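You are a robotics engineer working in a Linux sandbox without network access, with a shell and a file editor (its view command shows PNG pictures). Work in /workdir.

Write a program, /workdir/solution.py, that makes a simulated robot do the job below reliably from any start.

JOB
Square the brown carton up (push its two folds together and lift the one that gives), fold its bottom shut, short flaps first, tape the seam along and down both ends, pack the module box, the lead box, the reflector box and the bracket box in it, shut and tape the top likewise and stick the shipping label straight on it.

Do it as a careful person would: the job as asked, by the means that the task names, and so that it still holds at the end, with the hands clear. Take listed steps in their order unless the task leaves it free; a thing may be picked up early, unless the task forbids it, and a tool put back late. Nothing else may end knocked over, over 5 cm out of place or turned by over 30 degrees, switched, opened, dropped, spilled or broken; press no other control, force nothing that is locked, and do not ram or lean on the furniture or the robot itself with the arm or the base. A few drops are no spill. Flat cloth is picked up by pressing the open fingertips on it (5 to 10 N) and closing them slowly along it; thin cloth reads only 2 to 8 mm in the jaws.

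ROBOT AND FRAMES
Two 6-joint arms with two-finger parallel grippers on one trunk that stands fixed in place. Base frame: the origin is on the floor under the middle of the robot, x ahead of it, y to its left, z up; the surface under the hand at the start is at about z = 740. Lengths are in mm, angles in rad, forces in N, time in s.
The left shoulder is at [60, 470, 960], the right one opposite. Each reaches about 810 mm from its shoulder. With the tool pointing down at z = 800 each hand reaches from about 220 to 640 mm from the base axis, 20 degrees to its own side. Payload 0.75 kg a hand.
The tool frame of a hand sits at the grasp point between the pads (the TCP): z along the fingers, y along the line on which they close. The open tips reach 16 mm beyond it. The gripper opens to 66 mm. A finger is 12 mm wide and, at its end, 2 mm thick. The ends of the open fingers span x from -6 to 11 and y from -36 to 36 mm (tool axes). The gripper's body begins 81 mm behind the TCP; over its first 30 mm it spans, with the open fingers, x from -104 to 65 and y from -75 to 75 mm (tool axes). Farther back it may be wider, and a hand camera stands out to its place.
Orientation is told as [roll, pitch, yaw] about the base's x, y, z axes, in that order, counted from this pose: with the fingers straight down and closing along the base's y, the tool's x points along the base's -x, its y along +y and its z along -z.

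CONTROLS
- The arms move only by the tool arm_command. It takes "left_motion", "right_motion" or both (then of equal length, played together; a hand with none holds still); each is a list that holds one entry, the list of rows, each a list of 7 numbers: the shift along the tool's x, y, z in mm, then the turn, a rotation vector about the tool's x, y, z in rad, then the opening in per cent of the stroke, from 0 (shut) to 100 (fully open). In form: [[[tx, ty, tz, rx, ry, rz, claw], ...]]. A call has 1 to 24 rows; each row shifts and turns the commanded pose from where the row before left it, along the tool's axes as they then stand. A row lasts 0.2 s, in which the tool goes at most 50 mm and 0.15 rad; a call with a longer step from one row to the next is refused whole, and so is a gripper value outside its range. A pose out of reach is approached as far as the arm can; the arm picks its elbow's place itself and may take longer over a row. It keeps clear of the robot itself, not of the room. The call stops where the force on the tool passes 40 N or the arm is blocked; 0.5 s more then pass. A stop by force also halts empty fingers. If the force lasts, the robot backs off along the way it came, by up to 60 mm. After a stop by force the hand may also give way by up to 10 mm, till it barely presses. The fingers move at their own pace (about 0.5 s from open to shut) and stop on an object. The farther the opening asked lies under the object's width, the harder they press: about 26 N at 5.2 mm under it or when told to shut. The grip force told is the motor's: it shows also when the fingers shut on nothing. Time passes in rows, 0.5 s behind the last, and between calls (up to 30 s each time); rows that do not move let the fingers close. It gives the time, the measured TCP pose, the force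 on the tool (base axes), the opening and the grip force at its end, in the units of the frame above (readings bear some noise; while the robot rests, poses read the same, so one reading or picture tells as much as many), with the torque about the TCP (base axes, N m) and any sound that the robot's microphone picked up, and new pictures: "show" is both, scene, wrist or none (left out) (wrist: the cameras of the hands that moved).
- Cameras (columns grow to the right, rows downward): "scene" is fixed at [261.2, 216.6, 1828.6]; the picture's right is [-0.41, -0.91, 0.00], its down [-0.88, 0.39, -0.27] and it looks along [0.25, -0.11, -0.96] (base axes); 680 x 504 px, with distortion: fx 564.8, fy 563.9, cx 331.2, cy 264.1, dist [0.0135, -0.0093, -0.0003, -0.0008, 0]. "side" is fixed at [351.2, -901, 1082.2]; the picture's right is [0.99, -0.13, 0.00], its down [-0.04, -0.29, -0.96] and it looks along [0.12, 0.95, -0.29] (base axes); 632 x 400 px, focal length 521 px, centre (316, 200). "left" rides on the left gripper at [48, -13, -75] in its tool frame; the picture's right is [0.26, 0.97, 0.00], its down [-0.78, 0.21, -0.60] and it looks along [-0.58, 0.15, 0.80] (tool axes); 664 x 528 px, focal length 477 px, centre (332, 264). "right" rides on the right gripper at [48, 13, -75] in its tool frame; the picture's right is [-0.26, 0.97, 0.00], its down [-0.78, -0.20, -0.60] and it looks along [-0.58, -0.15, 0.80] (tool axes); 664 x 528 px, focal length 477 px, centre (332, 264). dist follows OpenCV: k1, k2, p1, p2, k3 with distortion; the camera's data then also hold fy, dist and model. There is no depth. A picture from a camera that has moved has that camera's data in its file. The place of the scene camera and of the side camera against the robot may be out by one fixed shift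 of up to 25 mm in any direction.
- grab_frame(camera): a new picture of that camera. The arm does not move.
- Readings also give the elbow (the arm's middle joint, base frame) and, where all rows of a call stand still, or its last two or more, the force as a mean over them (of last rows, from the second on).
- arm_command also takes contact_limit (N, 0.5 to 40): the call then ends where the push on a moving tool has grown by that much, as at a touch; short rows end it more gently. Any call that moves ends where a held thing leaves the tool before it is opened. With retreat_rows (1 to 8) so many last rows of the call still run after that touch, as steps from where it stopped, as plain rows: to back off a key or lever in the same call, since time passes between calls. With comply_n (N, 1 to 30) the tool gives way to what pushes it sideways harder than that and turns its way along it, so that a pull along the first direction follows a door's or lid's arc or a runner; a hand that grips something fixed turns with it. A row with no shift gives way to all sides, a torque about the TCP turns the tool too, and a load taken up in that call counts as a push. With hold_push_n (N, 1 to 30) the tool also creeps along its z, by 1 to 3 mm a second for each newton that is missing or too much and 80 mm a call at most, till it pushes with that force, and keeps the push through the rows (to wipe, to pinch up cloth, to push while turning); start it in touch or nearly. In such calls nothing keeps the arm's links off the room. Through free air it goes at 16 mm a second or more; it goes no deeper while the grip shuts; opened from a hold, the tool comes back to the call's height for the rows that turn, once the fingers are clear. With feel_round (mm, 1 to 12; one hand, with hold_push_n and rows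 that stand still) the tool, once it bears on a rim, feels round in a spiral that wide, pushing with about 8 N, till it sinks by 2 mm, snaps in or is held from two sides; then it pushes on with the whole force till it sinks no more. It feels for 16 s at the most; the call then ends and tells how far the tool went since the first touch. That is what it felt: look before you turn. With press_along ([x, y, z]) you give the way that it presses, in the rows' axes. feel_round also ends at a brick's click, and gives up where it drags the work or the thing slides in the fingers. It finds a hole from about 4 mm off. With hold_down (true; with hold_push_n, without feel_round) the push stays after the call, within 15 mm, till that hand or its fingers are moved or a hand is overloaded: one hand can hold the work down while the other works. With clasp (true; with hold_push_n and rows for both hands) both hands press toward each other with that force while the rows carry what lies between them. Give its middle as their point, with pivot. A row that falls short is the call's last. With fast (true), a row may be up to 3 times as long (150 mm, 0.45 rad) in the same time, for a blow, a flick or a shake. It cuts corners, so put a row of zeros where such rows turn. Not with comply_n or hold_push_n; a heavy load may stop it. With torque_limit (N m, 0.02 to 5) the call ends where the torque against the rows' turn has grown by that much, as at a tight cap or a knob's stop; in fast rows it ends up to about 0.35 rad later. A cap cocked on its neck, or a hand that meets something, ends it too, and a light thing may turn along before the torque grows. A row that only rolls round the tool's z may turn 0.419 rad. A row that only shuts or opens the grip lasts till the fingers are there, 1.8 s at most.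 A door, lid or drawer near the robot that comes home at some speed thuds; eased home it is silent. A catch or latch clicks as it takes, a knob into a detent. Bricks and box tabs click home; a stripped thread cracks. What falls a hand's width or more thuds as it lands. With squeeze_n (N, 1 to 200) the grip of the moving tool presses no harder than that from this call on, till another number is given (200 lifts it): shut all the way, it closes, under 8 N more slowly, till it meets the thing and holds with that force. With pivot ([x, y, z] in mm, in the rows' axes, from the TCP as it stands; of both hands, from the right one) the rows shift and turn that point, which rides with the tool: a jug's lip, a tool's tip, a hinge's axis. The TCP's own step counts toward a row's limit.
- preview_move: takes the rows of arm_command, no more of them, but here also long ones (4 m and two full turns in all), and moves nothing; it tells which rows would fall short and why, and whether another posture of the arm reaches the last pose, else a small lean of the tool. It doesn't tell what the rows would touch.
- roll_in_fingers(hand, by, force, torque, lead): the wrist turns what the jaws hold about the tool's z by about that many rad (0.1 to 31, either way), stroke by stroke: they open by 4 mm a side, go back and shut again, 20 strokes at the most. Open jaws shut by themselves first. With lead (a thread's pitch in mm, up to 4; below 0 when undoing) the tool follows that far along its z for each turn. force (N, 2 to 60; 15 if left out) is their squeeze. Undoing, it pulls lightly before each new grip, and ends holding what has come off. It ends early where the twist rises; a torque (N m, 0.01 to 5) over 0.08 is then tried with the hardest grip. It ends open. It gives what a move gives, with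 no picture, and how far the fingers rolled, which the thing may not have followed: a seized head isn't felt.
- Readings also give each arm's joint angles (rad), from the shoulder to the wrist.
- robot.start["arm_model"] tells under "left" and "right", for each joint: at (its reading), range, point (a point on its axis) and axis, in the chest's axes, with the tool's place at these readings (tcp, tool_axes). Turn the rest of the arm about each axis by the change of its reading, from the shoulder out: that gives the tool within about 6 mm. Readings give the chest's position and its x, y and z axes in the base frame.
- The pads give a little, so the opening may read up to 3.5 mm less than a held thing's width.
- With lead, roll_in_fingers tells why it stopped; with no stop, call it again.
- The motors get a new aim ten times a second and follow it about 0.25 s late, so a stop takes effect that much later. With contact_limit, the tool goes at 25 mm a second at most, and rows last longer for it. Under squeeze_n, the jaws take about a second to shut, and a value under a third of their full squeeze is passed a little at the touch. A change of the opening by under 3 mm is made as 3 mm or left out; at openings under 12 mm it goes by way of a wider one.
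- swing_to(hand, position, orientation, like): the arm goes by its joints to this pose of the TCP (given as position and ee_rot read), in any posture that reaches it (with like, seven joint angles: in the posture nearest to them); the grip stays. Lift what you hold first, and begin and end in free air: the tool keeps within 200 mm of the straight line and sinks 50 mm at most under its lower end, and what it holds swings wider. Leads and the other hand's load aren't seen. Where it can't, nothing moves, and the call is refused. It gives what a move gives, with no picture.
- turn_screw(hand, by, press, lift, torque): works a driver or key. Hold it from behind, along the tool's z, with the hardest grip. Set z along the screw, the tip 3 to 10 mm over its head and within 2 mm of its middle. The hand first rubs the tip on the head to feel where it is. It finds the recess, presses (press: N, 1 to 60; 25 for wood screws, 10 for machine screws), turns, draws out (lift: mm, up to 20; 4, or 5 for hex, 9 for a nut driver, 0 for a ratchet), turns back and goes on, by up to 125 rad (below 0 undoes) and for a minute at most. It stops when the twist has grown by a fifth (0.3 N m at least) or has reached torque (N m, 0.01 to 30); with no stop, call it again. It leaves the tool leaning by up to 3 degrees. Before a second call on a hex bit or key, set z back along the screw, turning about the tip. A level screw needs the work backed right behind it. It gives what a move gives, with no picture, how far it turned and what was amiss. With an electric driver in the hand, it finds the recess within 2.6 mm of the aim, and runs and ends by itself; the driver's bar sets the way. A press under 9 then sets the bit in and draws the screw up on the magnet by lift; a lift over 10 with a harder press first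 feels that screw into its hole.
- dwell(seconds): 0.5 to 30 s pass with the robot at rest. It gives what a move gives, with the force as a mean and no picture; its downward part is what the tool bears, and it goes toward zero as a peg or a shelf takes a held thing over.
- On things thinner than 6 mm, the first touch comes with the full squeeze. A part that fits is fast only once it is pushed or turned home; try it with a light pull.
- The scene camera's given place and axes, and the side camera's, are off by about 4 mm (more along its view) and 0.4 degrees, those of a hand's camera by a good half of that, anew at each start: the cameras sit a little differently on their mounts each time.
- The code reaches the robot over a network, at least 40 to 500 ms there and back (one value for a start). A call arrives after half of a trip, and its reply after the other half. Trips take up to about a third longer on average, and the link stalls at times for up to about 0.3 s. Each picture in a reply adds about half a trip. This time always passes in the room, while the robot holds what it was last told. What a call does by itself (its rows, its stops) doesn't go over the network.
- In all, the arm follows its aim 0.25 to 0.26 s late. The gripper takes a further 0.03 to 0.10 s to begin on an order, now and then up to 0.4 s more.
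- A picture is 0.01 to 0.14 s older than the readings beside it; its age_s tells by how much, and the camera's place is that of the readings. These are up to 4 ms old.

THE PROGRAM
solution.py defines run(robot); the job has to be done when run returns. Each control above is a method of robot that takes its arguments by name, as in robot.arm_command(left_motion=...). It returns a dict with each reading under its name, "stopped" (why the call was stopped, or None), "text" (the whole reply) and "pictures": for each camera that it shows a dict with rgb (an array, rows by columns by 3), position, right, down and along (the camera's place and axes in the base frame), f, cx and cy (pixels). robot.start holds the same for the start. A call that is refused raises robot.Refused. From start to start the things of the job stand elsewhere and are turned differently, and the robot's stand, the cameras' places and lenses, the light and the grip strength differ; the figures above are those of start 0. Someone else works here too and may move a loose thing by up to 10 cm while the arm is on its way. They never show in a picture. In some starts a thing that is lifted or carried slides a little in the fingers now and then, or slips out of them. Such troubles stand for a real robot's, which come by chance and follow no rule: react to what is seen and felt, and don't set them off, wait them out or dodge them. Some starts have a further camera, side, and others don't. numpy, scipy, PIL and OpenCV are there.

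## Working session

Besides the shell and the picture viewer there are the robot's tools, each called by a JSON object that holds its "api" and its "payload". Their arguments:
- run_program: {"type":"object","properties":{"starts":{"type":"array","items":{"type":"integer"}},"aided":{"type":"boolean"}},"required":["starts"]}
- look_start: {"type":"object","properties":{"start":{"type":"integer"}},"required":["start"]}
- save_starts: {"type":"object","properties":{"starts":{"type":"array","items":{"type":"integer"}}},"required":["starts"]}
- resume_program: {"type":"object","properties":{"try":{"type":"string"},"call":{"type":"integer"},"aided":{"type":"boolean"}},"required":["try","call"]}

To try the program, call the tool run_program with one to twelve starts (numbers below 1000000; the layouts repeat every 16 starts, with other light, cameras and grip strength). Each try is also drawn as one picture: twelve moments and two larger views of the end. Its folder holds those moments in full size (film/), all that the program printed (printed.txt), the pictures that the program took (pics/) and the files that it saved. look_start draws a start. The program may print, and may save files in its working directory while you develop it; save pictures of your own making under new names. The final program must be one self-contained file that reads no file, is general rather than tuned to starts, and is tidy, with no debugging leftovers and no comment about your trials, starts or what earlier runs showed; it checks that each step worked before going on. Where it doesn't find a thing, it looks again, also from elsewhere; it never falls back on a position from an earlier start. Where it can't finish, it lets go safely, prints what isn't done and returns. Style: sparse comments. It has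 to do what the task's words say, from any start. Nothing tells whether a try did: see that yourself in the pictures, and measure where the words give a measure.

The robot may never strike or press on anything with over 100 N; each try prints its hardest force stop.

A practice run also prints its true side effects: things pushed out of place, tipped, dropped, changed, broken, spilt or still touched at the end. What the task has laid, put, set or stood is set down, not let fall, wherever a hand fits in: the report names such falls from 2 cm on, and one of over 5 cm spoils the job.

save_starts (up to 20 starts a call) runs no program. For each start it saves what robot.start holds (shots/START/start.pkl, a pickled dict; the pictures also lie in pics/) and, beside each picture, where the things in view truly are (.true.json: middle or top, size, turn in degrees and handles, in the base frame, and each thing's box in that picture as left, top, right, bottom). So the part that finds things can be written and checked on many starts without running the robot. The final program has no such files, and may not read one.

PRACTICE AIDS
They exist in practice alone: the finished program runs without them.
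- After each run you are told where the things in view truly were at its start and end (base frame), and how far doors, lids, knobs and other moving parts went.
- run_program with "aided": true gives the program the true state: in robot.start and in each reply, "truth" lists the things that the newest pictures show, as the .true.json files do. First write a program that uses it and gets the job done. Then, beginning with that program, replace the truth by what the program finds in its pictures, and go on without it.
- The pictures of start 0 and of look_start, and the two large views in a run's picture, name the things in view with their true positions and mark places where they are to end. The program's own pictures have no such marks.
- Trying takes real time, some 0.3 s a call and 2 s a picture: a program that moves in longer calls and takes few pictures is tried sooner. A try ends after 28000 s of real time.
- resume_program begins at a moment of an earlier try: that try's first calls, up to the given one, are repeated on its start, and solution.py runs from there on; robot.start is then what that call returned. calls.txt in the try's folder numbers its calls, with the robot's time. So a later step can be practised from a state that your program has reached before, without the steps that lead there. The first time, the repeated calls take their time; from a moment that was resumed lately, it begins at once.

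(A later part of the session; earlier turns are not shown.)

View /workdir/tmp/m.png

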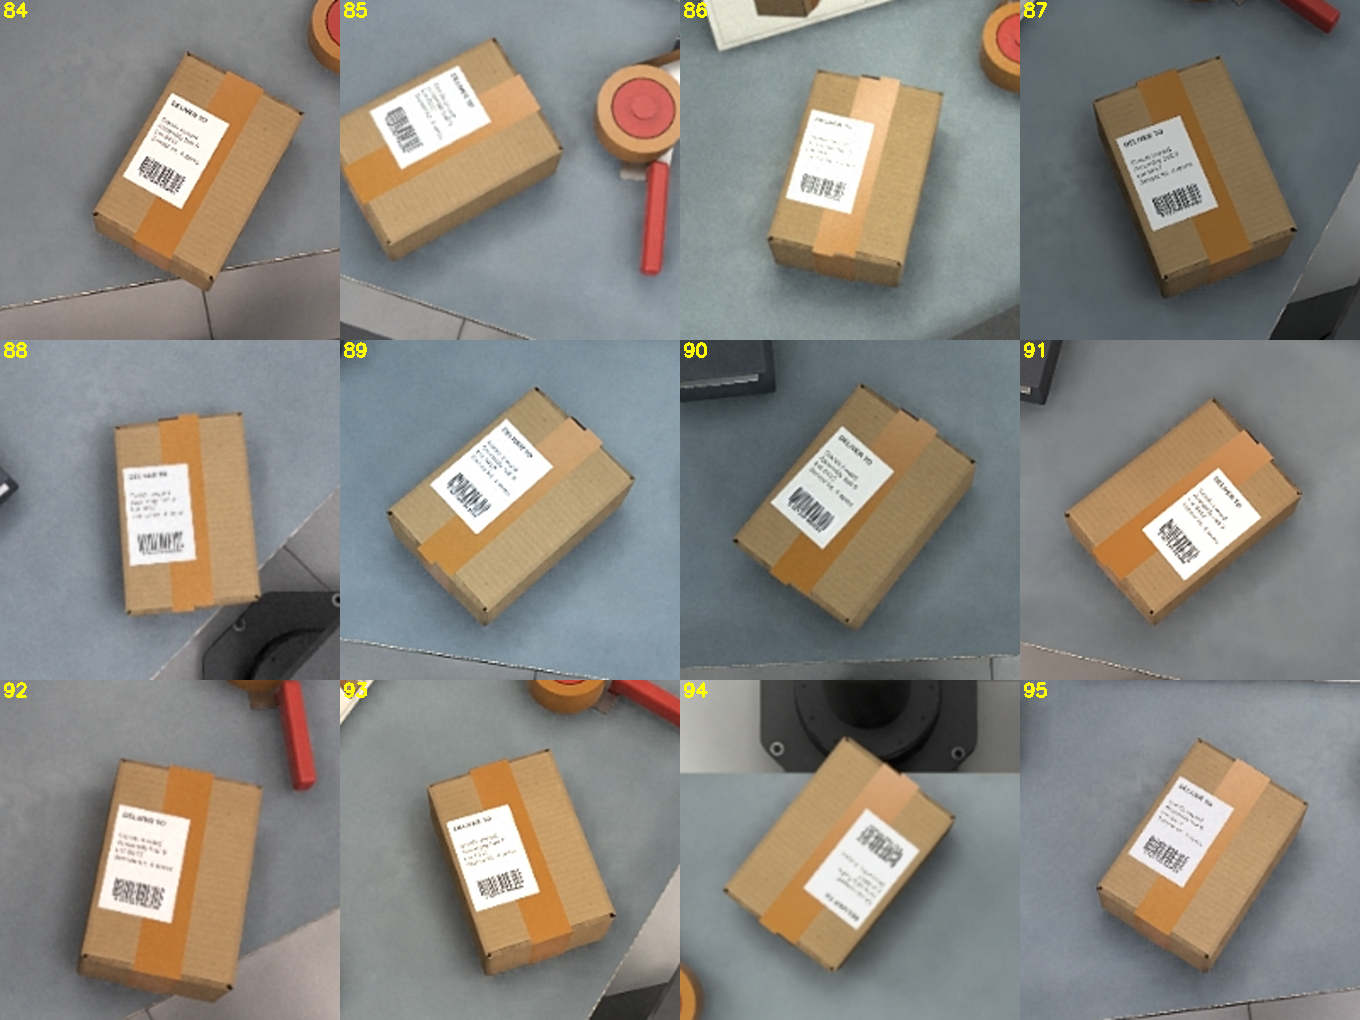

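```bash
cd /workdir; cat src/j_label.py
```

```text
# ---------------------------------------------------------------- the label

LABEL_END = LABEL[0] / 2
PINCH = vec(13 - LABEL_END, 0, 0)
DROOP = rad(11)
DABS = [(s, 0) for s in (30, 49, 12, -5, -22, -37, -51)] + [(s * way, 27 * way) for way in (1, -1) for s in range(-50, 51, 20)]


def pinching(up, tilt):
    return lower_finger(0, 90 - tilt, up, 0)[0]


def plan_peel(job, carton):
    """The left hand's way onto the label's free end and off the feeder with it, and its hold on the label."""
    label, options = job.places["label"], []
    for up in (1, -1):
        for turn in (0, 20, -20):
            for tilt in (14, 20, 26):
                spots = [((-45, 0, 12), tilt), ((-25, 0, 0), tilt), ((0, 0, 0), tilt), ((0, 0, 12), tilt + 4),
                         ((4, 0, 40), 32), ((-10, 0, 100), 32)]
                poses = [label @ tip_at(PINCH + d, rot_z(rad(turn)) @ pinching(up, t)) for d, t in spots]
                held = label @ pose(PINCH, rot_y(rad(tilt) + DROOP)) @ pose(-PINCH)
                options.append((tilt / 20 + abs(turn) / 10, poses, (poses, inv(held) @ poses[2])))
    return choose(job.rig.left, options, np.vstack([BODY, finger_points(26)]), job.solids("label") + [carton.bulk(), TOP], 12)


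def laying(spot, hold):
    """The left hand's way down with the label: the far end touches first and the hand swings about it."""
    first = spot @ pose((LABEL_END, 0, 0), rot_y(rad(26) + DROOP)) @ pose((-LABEL_END, 0, 0)) @ hold
    reach = LABEL_END - PINCH[0] - 2
    arc = [spot[:3, :3] @ (reach * vec(-np.cos(a), 0, np.sin(a))) for a in np.linspace(rad(26) + DROOP, rad(4), 12)]
    return [shifted(first, 40 * EZ)] + [shifted(first, point - arc[0]) for point in arc]


def plan_press(job, spot, solids=()):
    options = []
    for azimuth in (130, 100, 160, 70):
        for tilt in (25, 35):
            for roll in (0, 180):
                R = stance(azimuth, tilt, roll)
                poses = [spot @ touch(vec(*point, 0), EZ, R) for point in DABS]
                poses.insert(0, shifted(poses[0], 50 * EZ))
                if not solids or room(poses[:2], SHUT_HAND, solids) > 18:
                    options.append((tilt / 40, poses, poses))
    return rate(job.rig.right, options, SHUT_HAND, job.solids("label"))


def plan_label(job, carton, hold):
    """On which half of the top the label goes, and both hands' ways there."""
    def plan(spot):
        way = laying(spot, hold)
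        beside = Solid(carton.top() @ pose((0, 0, -55)), (2 * END, WIDTH + 6, 106))
        cost, _, posture = rate(job.rig.left, [(0, way + [shifted(way[-1], spot[:3, :3] @ (-50, 0, 30))], None)],
                                BODY, job.solids("label") + [beside, TOP], 15)
        more, *pressing = plan_press(job, spot, hand_solids(way[-1], 12))
        return cost + more, (cost + more, spot, posture, pressing)

    top = carton.facing_away().top()
    return cheapest(plan, [(0, top @ pose((0, y, 0), rot_z(yaw))) for y in (31, -31) for yaw in (0, np.pi)])


def peel_label(job):
    rig, arm = job.rig, job.rig.left
    arrange(job, lambda carton: plan_label(job, carton, plan_peel(job, carton)[0][1])[0] / 2, (-40, -55, -25, -70))
    (poses, hold), posture = plan_peel(job, job.carton)
    job.go(arm, posture, 26)
    job.glance()
    rig.move(arm, poses[1], step=8)
    rig.settle(arm, within=1.0)
    rig.move(arm, poses[2], step=5)
    rig.grip(arm, 0)
    rig.move(arm, *poses[3:], step=4, turn=0.04)
    job.take_up(arm, "label", hold)
    job.loose.remove("label")


def sight_label(job, T):
    """The label's pose near T, shifted and turned in its own plane, or None."""
    view = job.rig.look()
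    hands = [solid for arm in job.rig.arms for solid in arm_solids(arm)]
    hidden = view.shade(hands + board_plate(job.board))
    fit, share, x = best_fit(view, blobs(view.pale() & ~hidden, 300)[0], hidden,
                             lambda v: [Solid(T @ planar(*v, 0), LABEL)], [np.zeros(3)], (8, 8, 0.2))
    return T @ planar(*x, 0) if fit > 0.8 and share > 0.45 else None


def lay_label(job):
    rig = job.rig
    left, right = rig.arms
    hold = job.held[left][1]
    _, spot, posture, (pressing, press_posture) = plan_label(job, job.carton, hold)
    job.go(left, posture)
    rig.settle(left)
    job.glance()
    seen = sight_label(job, left.place() @ inv(hold))
    if seen is None:
        job.let_go(left)
        job.loose.append("label")
        raise Failed("the label is not in the fingers")
    way = laying(spot, inv(seen) @ left.place())
    rig.move(left, *way[:2], step=6)
    rig.play({left: way[2:]})
    job.let_go(left)
    job.label = spot
    job.go(right, press_posture, 0)
    rig.move(right, shifted(pressing[1], 8 * EZ), step=12)
    rig.move(right, pressing[1], step=3)
    right.load = [(10 * EZ, TIP)]
    rig.play({right: [pressing[1]] * 2})
    lower = way[-1][:3, 1] * np.sign(way[-1][2, 1])
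    rig.play({left: [shifted(way[-1], lower * opening / 2) for opening in (4, 8, 12, 12, 12)]}, {left: [12] * 5})
    rig.move(left, shifted(left.goal(), spot[:3, :3] @ (-22, 0, 1)), step=3)
    rig.move(left, shifted(left.goal(), spot[:3, :3] @ (-30, 0, 30)), step=8)
    lift_off(rig, right)


def press_label(job):
    rig, arm = job.rig, job.rig.right
    _, poses, posture = plan_press(job, job.label)
    job.go(arm, posture, 0)
    rig.move(arm, shifted(poses[1], 8 * EZ), step=12)
    dab = [(7, 0), (3, 0), (0, 9), (0, 9), (1, 0), (7, 0)]
    rig.play({arm: [shifted(T, up * EZ) for T in poses[1:] for up, _ in dab]},
             loads={arm: [[(push * EZ, TIP)] for _ in DABS for _, push in dab]})
    lift_off(rig, arm)


def stick_label(job):
    left = job.rig.left
    job.survey(wanted=["label"] * ("label" in job.loose))
    if "label" in job.loose:
        peel_label(job)
    if left in job.held:
        lay_label(job)
    job.park(left)
    press_label(job)
    job.survey()
    top = job.carton.top()
    spots = [top @ pose((0, y, 0)) for y in (31, -31)]
    seen = [inv(top) @ T for T in (sight_label(job, spot) for spot in spots) if T is not None]
    check(seen and abs(wrap(heading(seen[0]), np.pi)) < rad(5), "the label does not lie straight on the carton")
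```

```bash
cd /workdir; grep -n -B8 -A10 "not as it should" runs/118_start94/log.txt | cut -c1-200; echo; sed -n 10,32p runs/118_start95/log.txt | cut -c1-200; grep -h "gun centre" runs/118_start*/log.txt
```

```text
70-  survey [583] [401.  -7.] az -51 103 th 90 short 88 long -57 | true [([339.0, -56.0, 792.0], 128.0, 90)]
71-  glance [593] | true [398.  -6. 792.] az -52 axis [  0   0 100] th 87 bb=90 bt=-56 fb=90 ft=-58 lt=92 rt=93
72-  survey [602] [396.  -8.] az -39 103 th 90 short 88 long -57 | true [([347.0, -68.0, 792.0], 140.0, 90)]
73-  glance [610] | true [394.  -7. 792.] az -40 axis [  0   0 100] th 87 bb=90 bt=-56 fb=90 ft=-58 lb=90 lt=83 rt=92
74-== ck_16_fold_long_flaps: call 622 t 1766 cpu 49
75-  survey [647] [424.  13.] az -36 103 th 90 short 88 long 16 | true [417.  12. 792.] az -38 axis [  0   0 100] th 88 bt=14 fb=90 ft=33 lb=90 lt=88 rb=90 rt=85
76-  survey [664] [421.  13.] az -38 103 th 90 short 88 long 16 | true [418.  12. 792.] az -38 axis [  0   0 100] th 88 bt=14 fb=90 ft=33 lb=90 lt=88 rt=85
77-  glance [672] | true [418.  12. 792.] az -38 axis [  0   0 100] th 88 bb=90 bt=14 fb=90 ft=33 lb=90 lt=88 rb=90 rt=85
78:tape seam: the carton is not as it should be
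79-    misses left [-2.3 -0.6 -0.7] F [1.7, 1.2, 1.9] w 65.9 right [-0.5  0.1 -1.2] F [3.3, -5.2, 3.7] w 65.9
80-  survey [716] [400.  -8.] az -38 103 th 90 short 88 long 31 | true [396.  -9. 792.] az -38 axis [  0   0 100] th 88 bt=30 fb=90 ft=33 lb=90 lt=87 rt=87
81-  survey [733] [400.  -8.] az -38 103 th 90 short 88 long 31 | true [396.  -9. 792.] az -38 axis [  0   0 100] th 88 bt=30 fb=90 ft=33 lb=90 lt=87 rt=87
82-  glance [741] | true [396.  -9. 792.] az -38 axis [  0   0 100] th 88 bb=90 bt=30 fb=90 ft=33 lt=87 rt=87
83-  survey [757] [400.  -8.] az -38 103 th 90 short 88 long 38 | true [([350.0, -70.0, 792.0], 142.0, 90)]
84-  glance [762] | true [396.  -8. 792.] az -38 axis [  0   0 100] th 88 bb=90 bt=50 fb=90 ft=50 lb=90 lt=88
85-  glance [775] | true [396.  -8. 792.] az -38 axis [  0   0 100] th 88 bb=90 bt=50 ft=50 lt=88 rb=90 rt=88
86-   #783 arm_command: heard: rip
87-   #790 arm_command: heard: rip
88-   #791 arm_command: heard: rip

  glance [127] | true [473.  27. 794.] az 83 axis [ 99 -11   0] th 43 
  survey [137] [430.  37.] az -92 177 th 44 short 0 long 0 | true [([384.0, 92.0, 866.0], -93.0, 90)]
== ck_03_stand_up: call 137 t 209 cpu 10
  survey [138] [430.  37.] az -92 177 th 44 short 0 long 0 | true [([384.0, 92.0, 866.0], -93.0, 90)]
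  glance [145] | true [437.  37. 866.] az 87 axis [   0    0 -100] th 45 
   #147 arm_command: stopped in row 2 (right hand): the held thing left the tool; the commanded pose is now the measured one | STOPPED stopped in row 2 (right hand): the held thing left the tool; the 
   #148 arm_command: stopped in row 1 (left hand): the held thing left the tool; the commanded pose is now the measured one | STOPPED stopped in row 1 (left hand): the held thing left the tool; the co
   #154 arm_command: stopped in row 7 (left hand): the held thing left the tool; the commanded pose is now the measured one | STOPPED stopped in row 7 (left hand): the held thing left the tool; the co
  survey [161] [436.  14.] az 88 177 th 30 short 0 long 0 | true [([405.0, 79.0, 866.0], -93.0, 90)]
  glance [170] | true [443.  13. 866.] az 87 axis [   0    0 -100] th 32 
   #178 arm_command: stopped in row 3 (right hand): the held thing left the tool; the commanded pose is now the measured one | STOPPED stopped in row 3 (right hand): the held thing left the tool; the 
  survey [185] [402.  13.] az 67 177 th 93 short 0 long 0 | true [([337.0, 38.0, 866.0], -113.0, 90)]
== ck_04_make_square: call 185 t 291 cpu 13
  survey [186] [402.  13.] az 67 177 th 92 short 0 long 0 | true [([337.0, 38.0, 866.0], -113.0, 90)]
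  glance [194] | true [409.  12. 866.] az 67 axis [   0    0 -100] th 92 
== ck_05_fold_short_flaps: call 205 t 506 cpu 15
  survey [212] [401.  12.] az 69 177 th 90 short 88 long 0 | true [([337.0, 39.0, 866.0], -112.0, 90)]
  glance [220] | true [409.  12. 866.] az 68 axis [   0    0 -100] th 91 lb=87 rb=85
  survey [231] [383. -14.] az -29 177 th 90 short 88 long 0 | true [([350.0, -80.0, 866.0], -29.0, 90)]
  glance [238] | true [390. -14. 866.] az -29 axis [   0    0 -100] th 87 lb=86 rb=85
== ck_06_fold_long_flaps: call 247 t 702 cpu 22
  survey [254] [384. -12.] az -30 177 th 90 short 88 long 56 | true [([351.0, -78.0, 866.0], -30.0, 90)]
  glance [259] | true [391. -12. 866.] az -30 axis [   0    0 -100] th 89 bb=53 fb=53 lb=88 rb=88
   gun centre in nominal gun frame [ 8.9 -1.1 -7.2] w 22.3 tilt 105
   gun centre in nominal gun frame [ 6.7 -1.2 -8.9] w 22.3 tilt 105
   gun centre in nominal gun frame [ 2.8 -2.3 -4.4] w 22.1 tilt 103
   gun centre in nominal gun frame [ 3.6 -2.8 -4.7] w 22.1 tilt 104
   gun centre in nominal gun frame [ 1.1 -0.9 -1.6] w 22.4 tilt 103
   gun centre in nominal gun frame [  4.5  -1.4 -10.7] w 22.1 tilt 95
   gun centre in nominal gun frame [ 2.8 -6.  -8.4] w 22.3 tilt 103
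   gun centre in nominal gun frame [ 2.7 -5.8 -6.9] w 22.3 tilt 104
   gun centre in nominal gun frame [ 2.3 -2.5 -0.7] w 22.3 tilt 103
   gun centre in nominal gun frame [ 5.8 -2.   1.7] w 22.3 tilt 103
   gun centre in nominal gun frame [ 3.  -1.1 -3. ] w 22.0 tilt 105
   gun centre in nominal gun frame [ 4.3 -1.2 -3.3] w 22.0 tilt 103
   gun centre in nominal gun frame [ 13.4  -6.9 -11. ] w 22.8 tilt 106
   gun centre in nominal gun frame [ 14.   -7.3 -10.1] w 23.0 tilt 105
   gun centre in nominal gun frame [8.3 0.4 2.2] w 22.1 tilt 102
   gun centre in nominal gun frame [ 6.5 -0.5  1.9] w 22.1 tilt 103
   gun centre in nominal gun frame [10.2 -6.7 -2.1] w 22.6 tilt 104
   gun centre in nominal gun frame [12.2 -4.8 -4.2] w 21.9 tilt 105
   gun centre in nominal gun frame [ 8.1 -0.3 -0.6] w 21.8 tilt 104
   gun centre in nominal gun frame [ 8.   1.3 -2.1] w 21.8 tilt 104
   gun centre in nominal gun frame [ 2.4 -4.4 -0.9] w 22.2 tilt 105
   gun centre in nominal gun frame [ 2.7 -4.  -0.9] w 22.2 tilt 103
   gun centre in nominal gun frame [5.6 5.3 0. ] w 22.0 tilt 104
   gun centre in nominal gun frame [ 5.3  4.5 -1.6] w 22.0 tilt 104
```

```bash
cd /workdir && cat src/f_square.py
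```

```text
# ---------------------------------------------------------------- squaring up

PIN_Y = -15.0


def lower_finger(azimuth, tilt, up, opening):
    """Axes and lower fingertip of a leaning hand that has one finger above the other."""
    return tool_axes(lean(azimuth, tilt), up * EZ), vec(3, -up * max(opening / 2 + 1.3, 2.25), 16)


def held_at(frame, point, finger):
    return frame @ tip_at(point, *finger)


def tip_of(arm, frame, finger):
    return apply(inv(frame) @ arm.place(), finger[1])


def feel_table(rig, frame, spots):
    """The heights at which fingertips read when they rest on the table; spots: {arm: (x, y, finger)}."""
    def light():
        return [arm for arm in spots if arm.force[2] < 17]

    for z, step in ((8, 12), (2, 3), (-0.5, 3), (-3, 3)):
        if light():
            rig.play({arm: line(arm.goal(), held_at(frame, (*spots[arm][:2], z), spots[arm][2]), step) for arm in light()})
    if light():
        rig.play({arm: [arm.goal()] * 2 for arm in light()}, loads={arm: [[(4 * EZ, spots[arm][2][1])]] * 2 for arm in spots})
    heights = [tip_of(arm, frame, spot[2])[2] for arm, spot in spots.items()]
    check(np.abs(heights).max() < 7.5, "a fingertip has not come down on the table")
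    return heights


def right_fold(angle):
    return vec(0, -LENGTH / 2 - WIDTH * np.cos(rad(angle)), WIDTH * np.sin(rad(angle)))


def under_fold(x, angle):
    """Where a fingertip bears on the lower wall, just inside the right fold."""
    slope = rad(max(angle, 42))
    return np.maximum(right_fold(angle) + (x, 13 * np.cos(slope), -13 * np.sin(slope)), (-np.inf, -np.inf, 0))


def plan_fold_grip(job, arm, frames):
    y = LENGTH / 2 if arm.side > 0 else right_fold(job.carton.angle)[1]
    options = []
    for x in (-30, -60, 0, 30, -90):
        for tilt in (14, 5, 24):
            for up in (1, -1):
                finger = lower_finger(-90 * arm.side, tilt, up, 0)
                spots = [(frames[0], 14, 70), *((F, 12, 0) for F in frames), (frames[-1], 10, 70)]
                poses = [held_at(F, (x, y + arm.side * out, z), finger) for F, out, z in spots]
                options.append((abs(x + 30) / 60 + abs(tilt - 14) / 30, poses[:2] + through(poses[1:-1]) + poses[-1:], (x, y, finger)))
    return rate(arm, options, SHUT_HAND, job.solids(), 14)


def plan_pin(job, F):
    options = []
    for azimuth in (0, -10):
        for up in (1, -1):
            steep, flat = (lower_finger(azimuth, tilt, up, 0) for tilt in (30, 47))
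            poses = [held_at(F, (x, PIN_Y, z), finger) for x, z, finger in
                     ((-138, 50, steep), (-138, 0, steep), (-123, 4, flat), (-140, 20, flat))]
            options.append((-azimuth / 10 - up / 4, poses, (steep, flat)))
    return rate(job.rig.left, options, SHUT_HAND, job.solids(), 10)


def plan_lift(job, F):
    options = []
    for x in (-105, -85):
        for azimuth in (90, 75, 60):
            for tilt in (42, 36):
                for up in (1, -1):
                    finger = lower_finger(azimuth, tilt, up, STROKE)
                    spots = [(x, -268, 70), (x, -268, 0)] + [under_fold(x, a) for a in (2, 20, 45, 70, 90, 112)]
                    cost = (x + 105) / 30 + (90 - azimuth) / 40 + (42 - tilt) / 12 - up / 10
                    options.append((cost, [held_at(F, spot, finger) for spot in spots], (x, finger)))
    return rate(job.rig.right, options, OPEN_HAND, job.solids(), 14)


def plan_stand(job, lying):
    """A hand's way from the pinch on the upper flap till the carton stands on its top flaps."""
    F = lying.place
    standing = lying.but(place=planar(max(420, job.edge + 110), F[1, 3] - 40, rad(-91)), lying=False)
    first, last = (carton.frame() @ pose((0, 0, RIM_X + z)) for carton, z in ((lying, 0), (standing, 2)))
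    way = [shifted(blend(first, last, t), (20 * np.sin(np.pi * t) ** 0.5 + 45 * np.sin(np.pi * t)) * EZ)
           for t in np.linspace(0, 1, 13)[2:-1]] + [last]
    rim = apply(lying.flap(0, 0), (0, 0, FLAP - 20))
    check(room([pose()], standing.bulk().points(), job.solids()) > 5, "there is no room to stand the carton up")

    def plan(arm):
        options = []
        for azimuth in (30, 20, 40, 10, 0):
            for shift in (20, 50, -10):
                for up in (1, -1):
                    pinch = pose(rim + arm.side * shift * F[:3, 1], F[:3, :3] @ tool_axes(lean(-arm.side * azimuth, 90), up * EZ))
                    pitched = nudged(pinch, np.r_[0, 0, 0, F[:3, 1] * rad(12)])
                    poses = [pitched @ pose((0, 0, -50)), pitched] + [T @ inv(first) @ pinch for T in way]
                    poses.append(poses[-1] @ pose((0, 0, -50)))
                    options.append((abs(azimuth - 30) / 40 + abs(shift - 20) / 60, poses, poses))
        cost, poses, posture = rate(arm, options, OPEN_HAND, job.solids() + [TOP])
        return cost, (cost, arm, standing, poses, posture)

    return cheapest(plan, [(0, job.rig.left), (0.3, job.rig.right)])


def plan_flat_place(job):
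    """Where the flat carton has to lie for both hands to open it and stand it up."""
    here = job.carton.place
    rim = inv(here) @ job.carton.bulk().T
    points = apply(rim, block(*[(-half, half) for half in job.carton.bulk().size / 2], 18))
    least = min(8.0, room([here], points, job.solids()) - 2)
    candidates = [(0.0, [here])] if 455 < here[0, 3] < 490 and abs(heading(here)) < rad(8) else []
    for x, y, yaw in product((468, 462, 478), here[1, 3] + np.arange(-90, 91, 15), (0, 6, -6, -11)):
        F = planar(x, y, rad(yaw))
        spare = room([F], points, job.solids())
        for way in ([here, F], [here, planar(here[0, 3], y, heading(here)), F]):
            if spare > least and room(through(way, 15, 0.05), points, job.solids()) > least:
                candidates.append((0.1 * len(way) + abs(x - 468) / 30 + abs(y - 60) / 200 + abs(yaw) / 10
                                   + 2 * max(0, 1 - spare / 30) ** 2, way))
                break

    def plan(way):
        F = way[-1]
        cost = plan_pin(job, F)[0] + plan_lift(job, F)[0] + plan_stand(job, job.carton.but(place=F, angle=46))[0] / 2
        grips = [plan_fold_grip(job, arm, way) for arm in job.rig.arms if way[1:]]
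        cost += sum(grip[0] for grip in grips) / 2
        return cost, (cost, way, [grip[1:] for grip in grips])

    return cheapest(plan, candidates)


def slide_flat(job):
    """Takes the flat carton between the fingertips by its two folds and slides it to where it is opened."""
    rig = job.rig
    _, way, plans = with_room(job, plan_flat_place, 2.0)
    if not plans:
        return
    here, target = way[0], way[-1]
    grips = {arm: grip for arm, (grip, _) in zip(rig.arms, plans)}
    for arm, (_, posture) in zip(rig.arms, plans):
        job.go(arm, posture, 0)
    job.glance()
    heights = feel_table(rig, here, {arm: (x, y + 14 * arm.side, finger) for arm, (x, y, finger) in grips.items()})

    def both(F, out, up):
        return {arm: held_at(F, (x, y + arm.side * out, z + up), finger)
                for (arm, (x, y, finger)), z in zip(grips.items(), heights)}

    def go(F, out, up, step):
        rig.play({arm: line(arm.goal(), T, step) for arm, T in both(F, out, up).items()})

    go(here, 14, 1, 3)
    go(here, -2, 1, 3)
    out = max(-2.0, (rig.left.miss() - rig.right.miss()) @ here[:3, 1] / 2 - 6)
    go(here, out, 1, 3)
    job.carton.place = target
    rig.play({arm: [both(F, out, 1)[arm] for F in through(way, 6, 0.025)] for arm in rig.arms})
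    go(target, 10, 1, 4)
    go(target, 10, 70, 15)


def pin_flap(rig, F, finger, table):
    """Presses the left fingertips on the strip of the lower flap that stands out under the upper one."""
    arm = rig.left
    for x in (-123.5, -122, -125, -120.5):
        rig.move(arm, held_at(F, (-138, PIN_Y, table + 8), finger), held_at(F, (-135, PIN_Y, table + 6), finger), step=4)
        rig.settle(arm, within=0.8)
        rig.move(arm, held_at(F, (x - 1.5, PIN_Y, table + 5.5), finger), step=2)
        rig.move(arm, held_at(F, (x, PIN_Y, table + 2), finger), step=1.5)
        arm.load = [(14 * EZ, finger[1])]
        rig.play({arm: [arm.goal()] * 2})
        if 1.3 < tip_of(arm, F, finger)[2] - table < 5.2:
            return x
        arm.load = []
        rig.move(arm, shifted(arm.goal(), 12 * EZ), step=4)
    raise Failed("the fingertips do not get onto the lower flap")


def lift_fold(job):
    """Holds the lower wall down, lifts the right fold and pushes it toward the left one till the creases give."""
    rig = job.rig
    left, right = rig.arms
    seen = job.sight_carton(job.overlook(left, apply(job.carton.place, (-60, -50, 0))), [job.carton])
    check(seen and apart(seen.place, job.carton.place)[0] < 25, "the flat carton is not where it was slid")
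    job.carton, F = seen, seen.place
    _, (steep, flat), pin_posture = plan_pin(job, F)
    _, (x, finger), lift_posture = plan_lift(job, F)
    job.go(left, pin_posture, 0)
    job.go(right, lift_posture, STROKE)
    job.glance()
    pin_table, table = feel_table(rig, F, {left: (-138, PIN_Y, steep), right: (x, -268, finger)})
    pinned = pin_flap(rig, F, steep, pin_table)

    def lift(*angles):
        rig.play({right: [held_at(F, under_fold(x, a) + table * EZ, finger) for a in angles]})

    def leave(angles):
        if len(angles):
            lift(*angles)
        rig.move(right, shifted(right.goal(), F[:3, :3] @ (0, -45, 0)), shifted(right.goal(), F[:3, :3] @ (0, -60, 90)), step=15)

    def unpin():
        left.load = []
        rig.move(left, shifted(left.goal(), 8 * EZ), step=4)
        rig.move(left, *(shifted(left.goal(), F[:3, :3] @ d) for d in ((-15, 0, 6), (-28, 0, 30), (-28, 0, 120))), step=12)

    rig.move(right, held_at(F, (x, -266, table + 0.5), finger), held_at(F, under_fold(x, 2) + table * EZ, finger), step=2)
    lift(*range(3, 13))
    left.load = [(11 * EZ, steep[1])]
    rig.move(left, held_at(F, (pinned + 1, PIN_Y, pin_table + 2), flat), step=2, turn=0.03)
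    lift(*range(13, 25))
    seen = job.sight_carton(rig.look(right), [job.carton.but(angle=22.0)], ("angle",), wide=False)
    if not (seen and seen.angle > 17 and np.all(np.abs(apply(inv(F), seen.place[:3, 3])) < (14, 8, 1))):
        lift(*range(22, 1, -2))
        rig.move(right, held_at(F, (x, -268, table + 2), finger), held_at(F, (x, -268, 70), finger), step=8)
        unpin()
        raise Failed("the fold has not given")
    job.carton.angle = 46.0
    lift(*range(26, 113, 3), *range(106, 62, -6))
    unpin()
    leave(range(60, 35, -5))


def open_flat(job):
    job.survey(job.carton, job.carton.but(angle=2.0), job.carton.but(angle=40.0), free=("angle",))
    if job.carton.angle < 35:
        if job.carton.angle < 4:
            job.survey(job.carton.but(angle=2.0))
        slide_flat(job)
        lift_fold(job)
        job.survey(free=("angle",))
        check(job.carton.angle > 35, "the carton has fallen flat again")


def stand_up(job):
    """Pinches the upper flap and stands the carton on its top flaps."""
    rig = job.rig
    if job.carton.lying:
        _, arm, standing, poses, posture = with_room(job, lambda job: plan_stand(job, job.carton))
        expected = [standing.but(angle=57.0), job.carton]
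        job.go(arm, posture, STROKE)
        job.glance()
        rig.move(arm, poses[1], step=15)
        try:
            check(rig.grip(arm, 0) < 12, "the fingers have not met the flap")
            rig.move(arm, *poses[2:-1], step=15, turn=0.08)
            job.carton = expected[0]
        finally:
            rig.grip(arm, 50)
            rig.move(arm, arm.goal() @ pose((0, 0, -50)))
            job.survey(*expected, free=("angle",))
    check(not job.carton.lying, "the carton does not stand")


def diagonal_of(angle):
    """The azimuth of the diagonal through the folds, against the seam."""
    return azimuth_of(Carton(None, angle=angle).corner(0))


def squeezed(carton, goal, angle, t):
    """The carton at this angle and a share t of its way to the goal, led by its two folds."""
    middle = carton.place[:2, 3]
    diagonal = (np.degrees(heading(carton.place)) + diagonal_of(carton.angle)) % 180
    yaw = diagonal + t * (103 - diagonal) - diagonal_of(angle)
    return carton.but(place=planar(*(middle + t * (goal - middle)), rad(yaw)), angle=angle)


def round_fold(arm, carton, out, opening, tilt, roll):
    """Open fingers astride the fold on this arm's side."""
    half, inward = rad(carton.angle / 2), 180 + carton.angle / 2
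    depth = opening / 2 / np.tan(half) - CARD_THICK / np.sin(half) - 2.5 - out
    point = carton.corner(0) + depth * lean(inward, 90) + 160 * EZ
    return carton.place @ pose(R=rot_z(np.pi * (arm.side < 0))) @ tip_at(point, stance(inward, tilt, roll))


def snug(angle):
    """Fingers set wide would wedge a sharp fold shut."""
    return np.clip(4 * round(6 * np.tan(rad(angle / 2))), 16, 40)


def plan_squeeze(job, far):
    """The open tube is too limp to be turned by its walls, so the squeeze also takes it to where its flaps are folded."""
    carton = job.carton

    def plan(goal):
        way = [squeezed(carton, goal, angle, t) for t, angle in [*np.linspace((0, carton.angle), (1, far), 6), (1, 90.0)]]
        check(sweep_room(job, way[1:]) > min(5.0, sweep_room(job, way[:1]) - 2), "there is no room to square the carton")
        plan_flaps(job, way[-1], SHORT)
        keys = list(zip(way, [36, 0, 0, 0, 0, 0, 45]))
        rated = {arm: rate(arm, [(abs(tilt - 65) / 20 + (roll == 0) / 4,
                                  [round_fold(arm, now, out, snug(now.angle), tilt, roll) for now, out in keys], (tilt, roll))
                                 for tilt in (65, 55) for roll in (180, 0)], OPEN_HAND, job.solids()) for arm in job.rig.arms}
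        cost = sum(cost for cost, _, _ in rated.values()) / 4
        return cost, (cost, goal, rated)

    return cheapest(plan, [(abs(y - carton.place[1, 3]) / 150 + max(0, abs(y - 40) - 50) / 50 + abs(dx) / 50, vec(max(400, job.edge + 100) + dx, y))
                           for y in range(-60, 121, 15) for dx in (0, -20, 20)])


def squeeze(job, far):
    """Takes the standing carton's two folds between open fingers and pushes them together to this angle."""
    _, goal, plans = with_room(job, lambda job: plan_squeeze(job, far))
    rig, carton, first = job.rig, job.carton, job.carton.angle
    closing = [(first, 0, out, snug(first)) for out in (28, 21, 14, 8, 4, 4, 4, 4, 0)]
    pushing = [(angle, t, 0, snug(angle)) for t, angle in np.linspace((0, first), (1, far), 22)[1:]]
    easing = [(angle, 1, 0, 40) for angle in (far, *np.arange(far, 80, -4))] + [(82, 1, 20, 40), (82, 1, 45, 40)]
    for arm, (_, _, posture) in plans.items():
        job.go(arm, posture, 44)
    job.glance()
    job.carton = squeezed(carton, goal, 90.0, 1)
    steps = closing + pushing + easing
    ways = {arm: [round_fold(arm, squeezed(carton, goal, angle, t), out, opening, *hold) for angle, t, out, opening in steps]
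            for arm, (_, hold, _) in plans.items()}
    openings = [44] * 5 + [step[3] for step in steps[5:]]
    for k in (0, *range(len(closing), len(closing + pushing) + 1, 3)):
        rows = slice(k, {0: len(closing), len(closing + pushing): None}.get(k, k + 3))
        try:
            rig.play({arm: way[rows] for arm, way in ways.items()}, dict.fromkeys(rig.arms, openings[rows]))
        except Failed as stop:
            # A fold that widens comes loose in the fingers.
            check("left the tool" in str(stop), stop)


def ready_to_fold(job):
    try:
        return 87.5 < job.carton.angle < 96 and plan_flaps(job, job.carton, SHORT)
    except Failed:
        return False


def make_square(job):
    """Over-bends the creases, further each time, till the carton stays square."""
    far = 126.5
    job.survey(job.carton, job.carton.but(angle=60.0), free=("angle",))
    for _ in range(4):
        if ready_to_fold(job):
            return
        squeeze(job, far if job.carton.angle < 87.5 else 110.0)
        job.survey(free=("angle",))
        far = min(134.0, far + 0.6 * (90 - job.carton.angle))
    check(abs(job.carton.angle - 90) < 8, "the carton does not stay square")
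```

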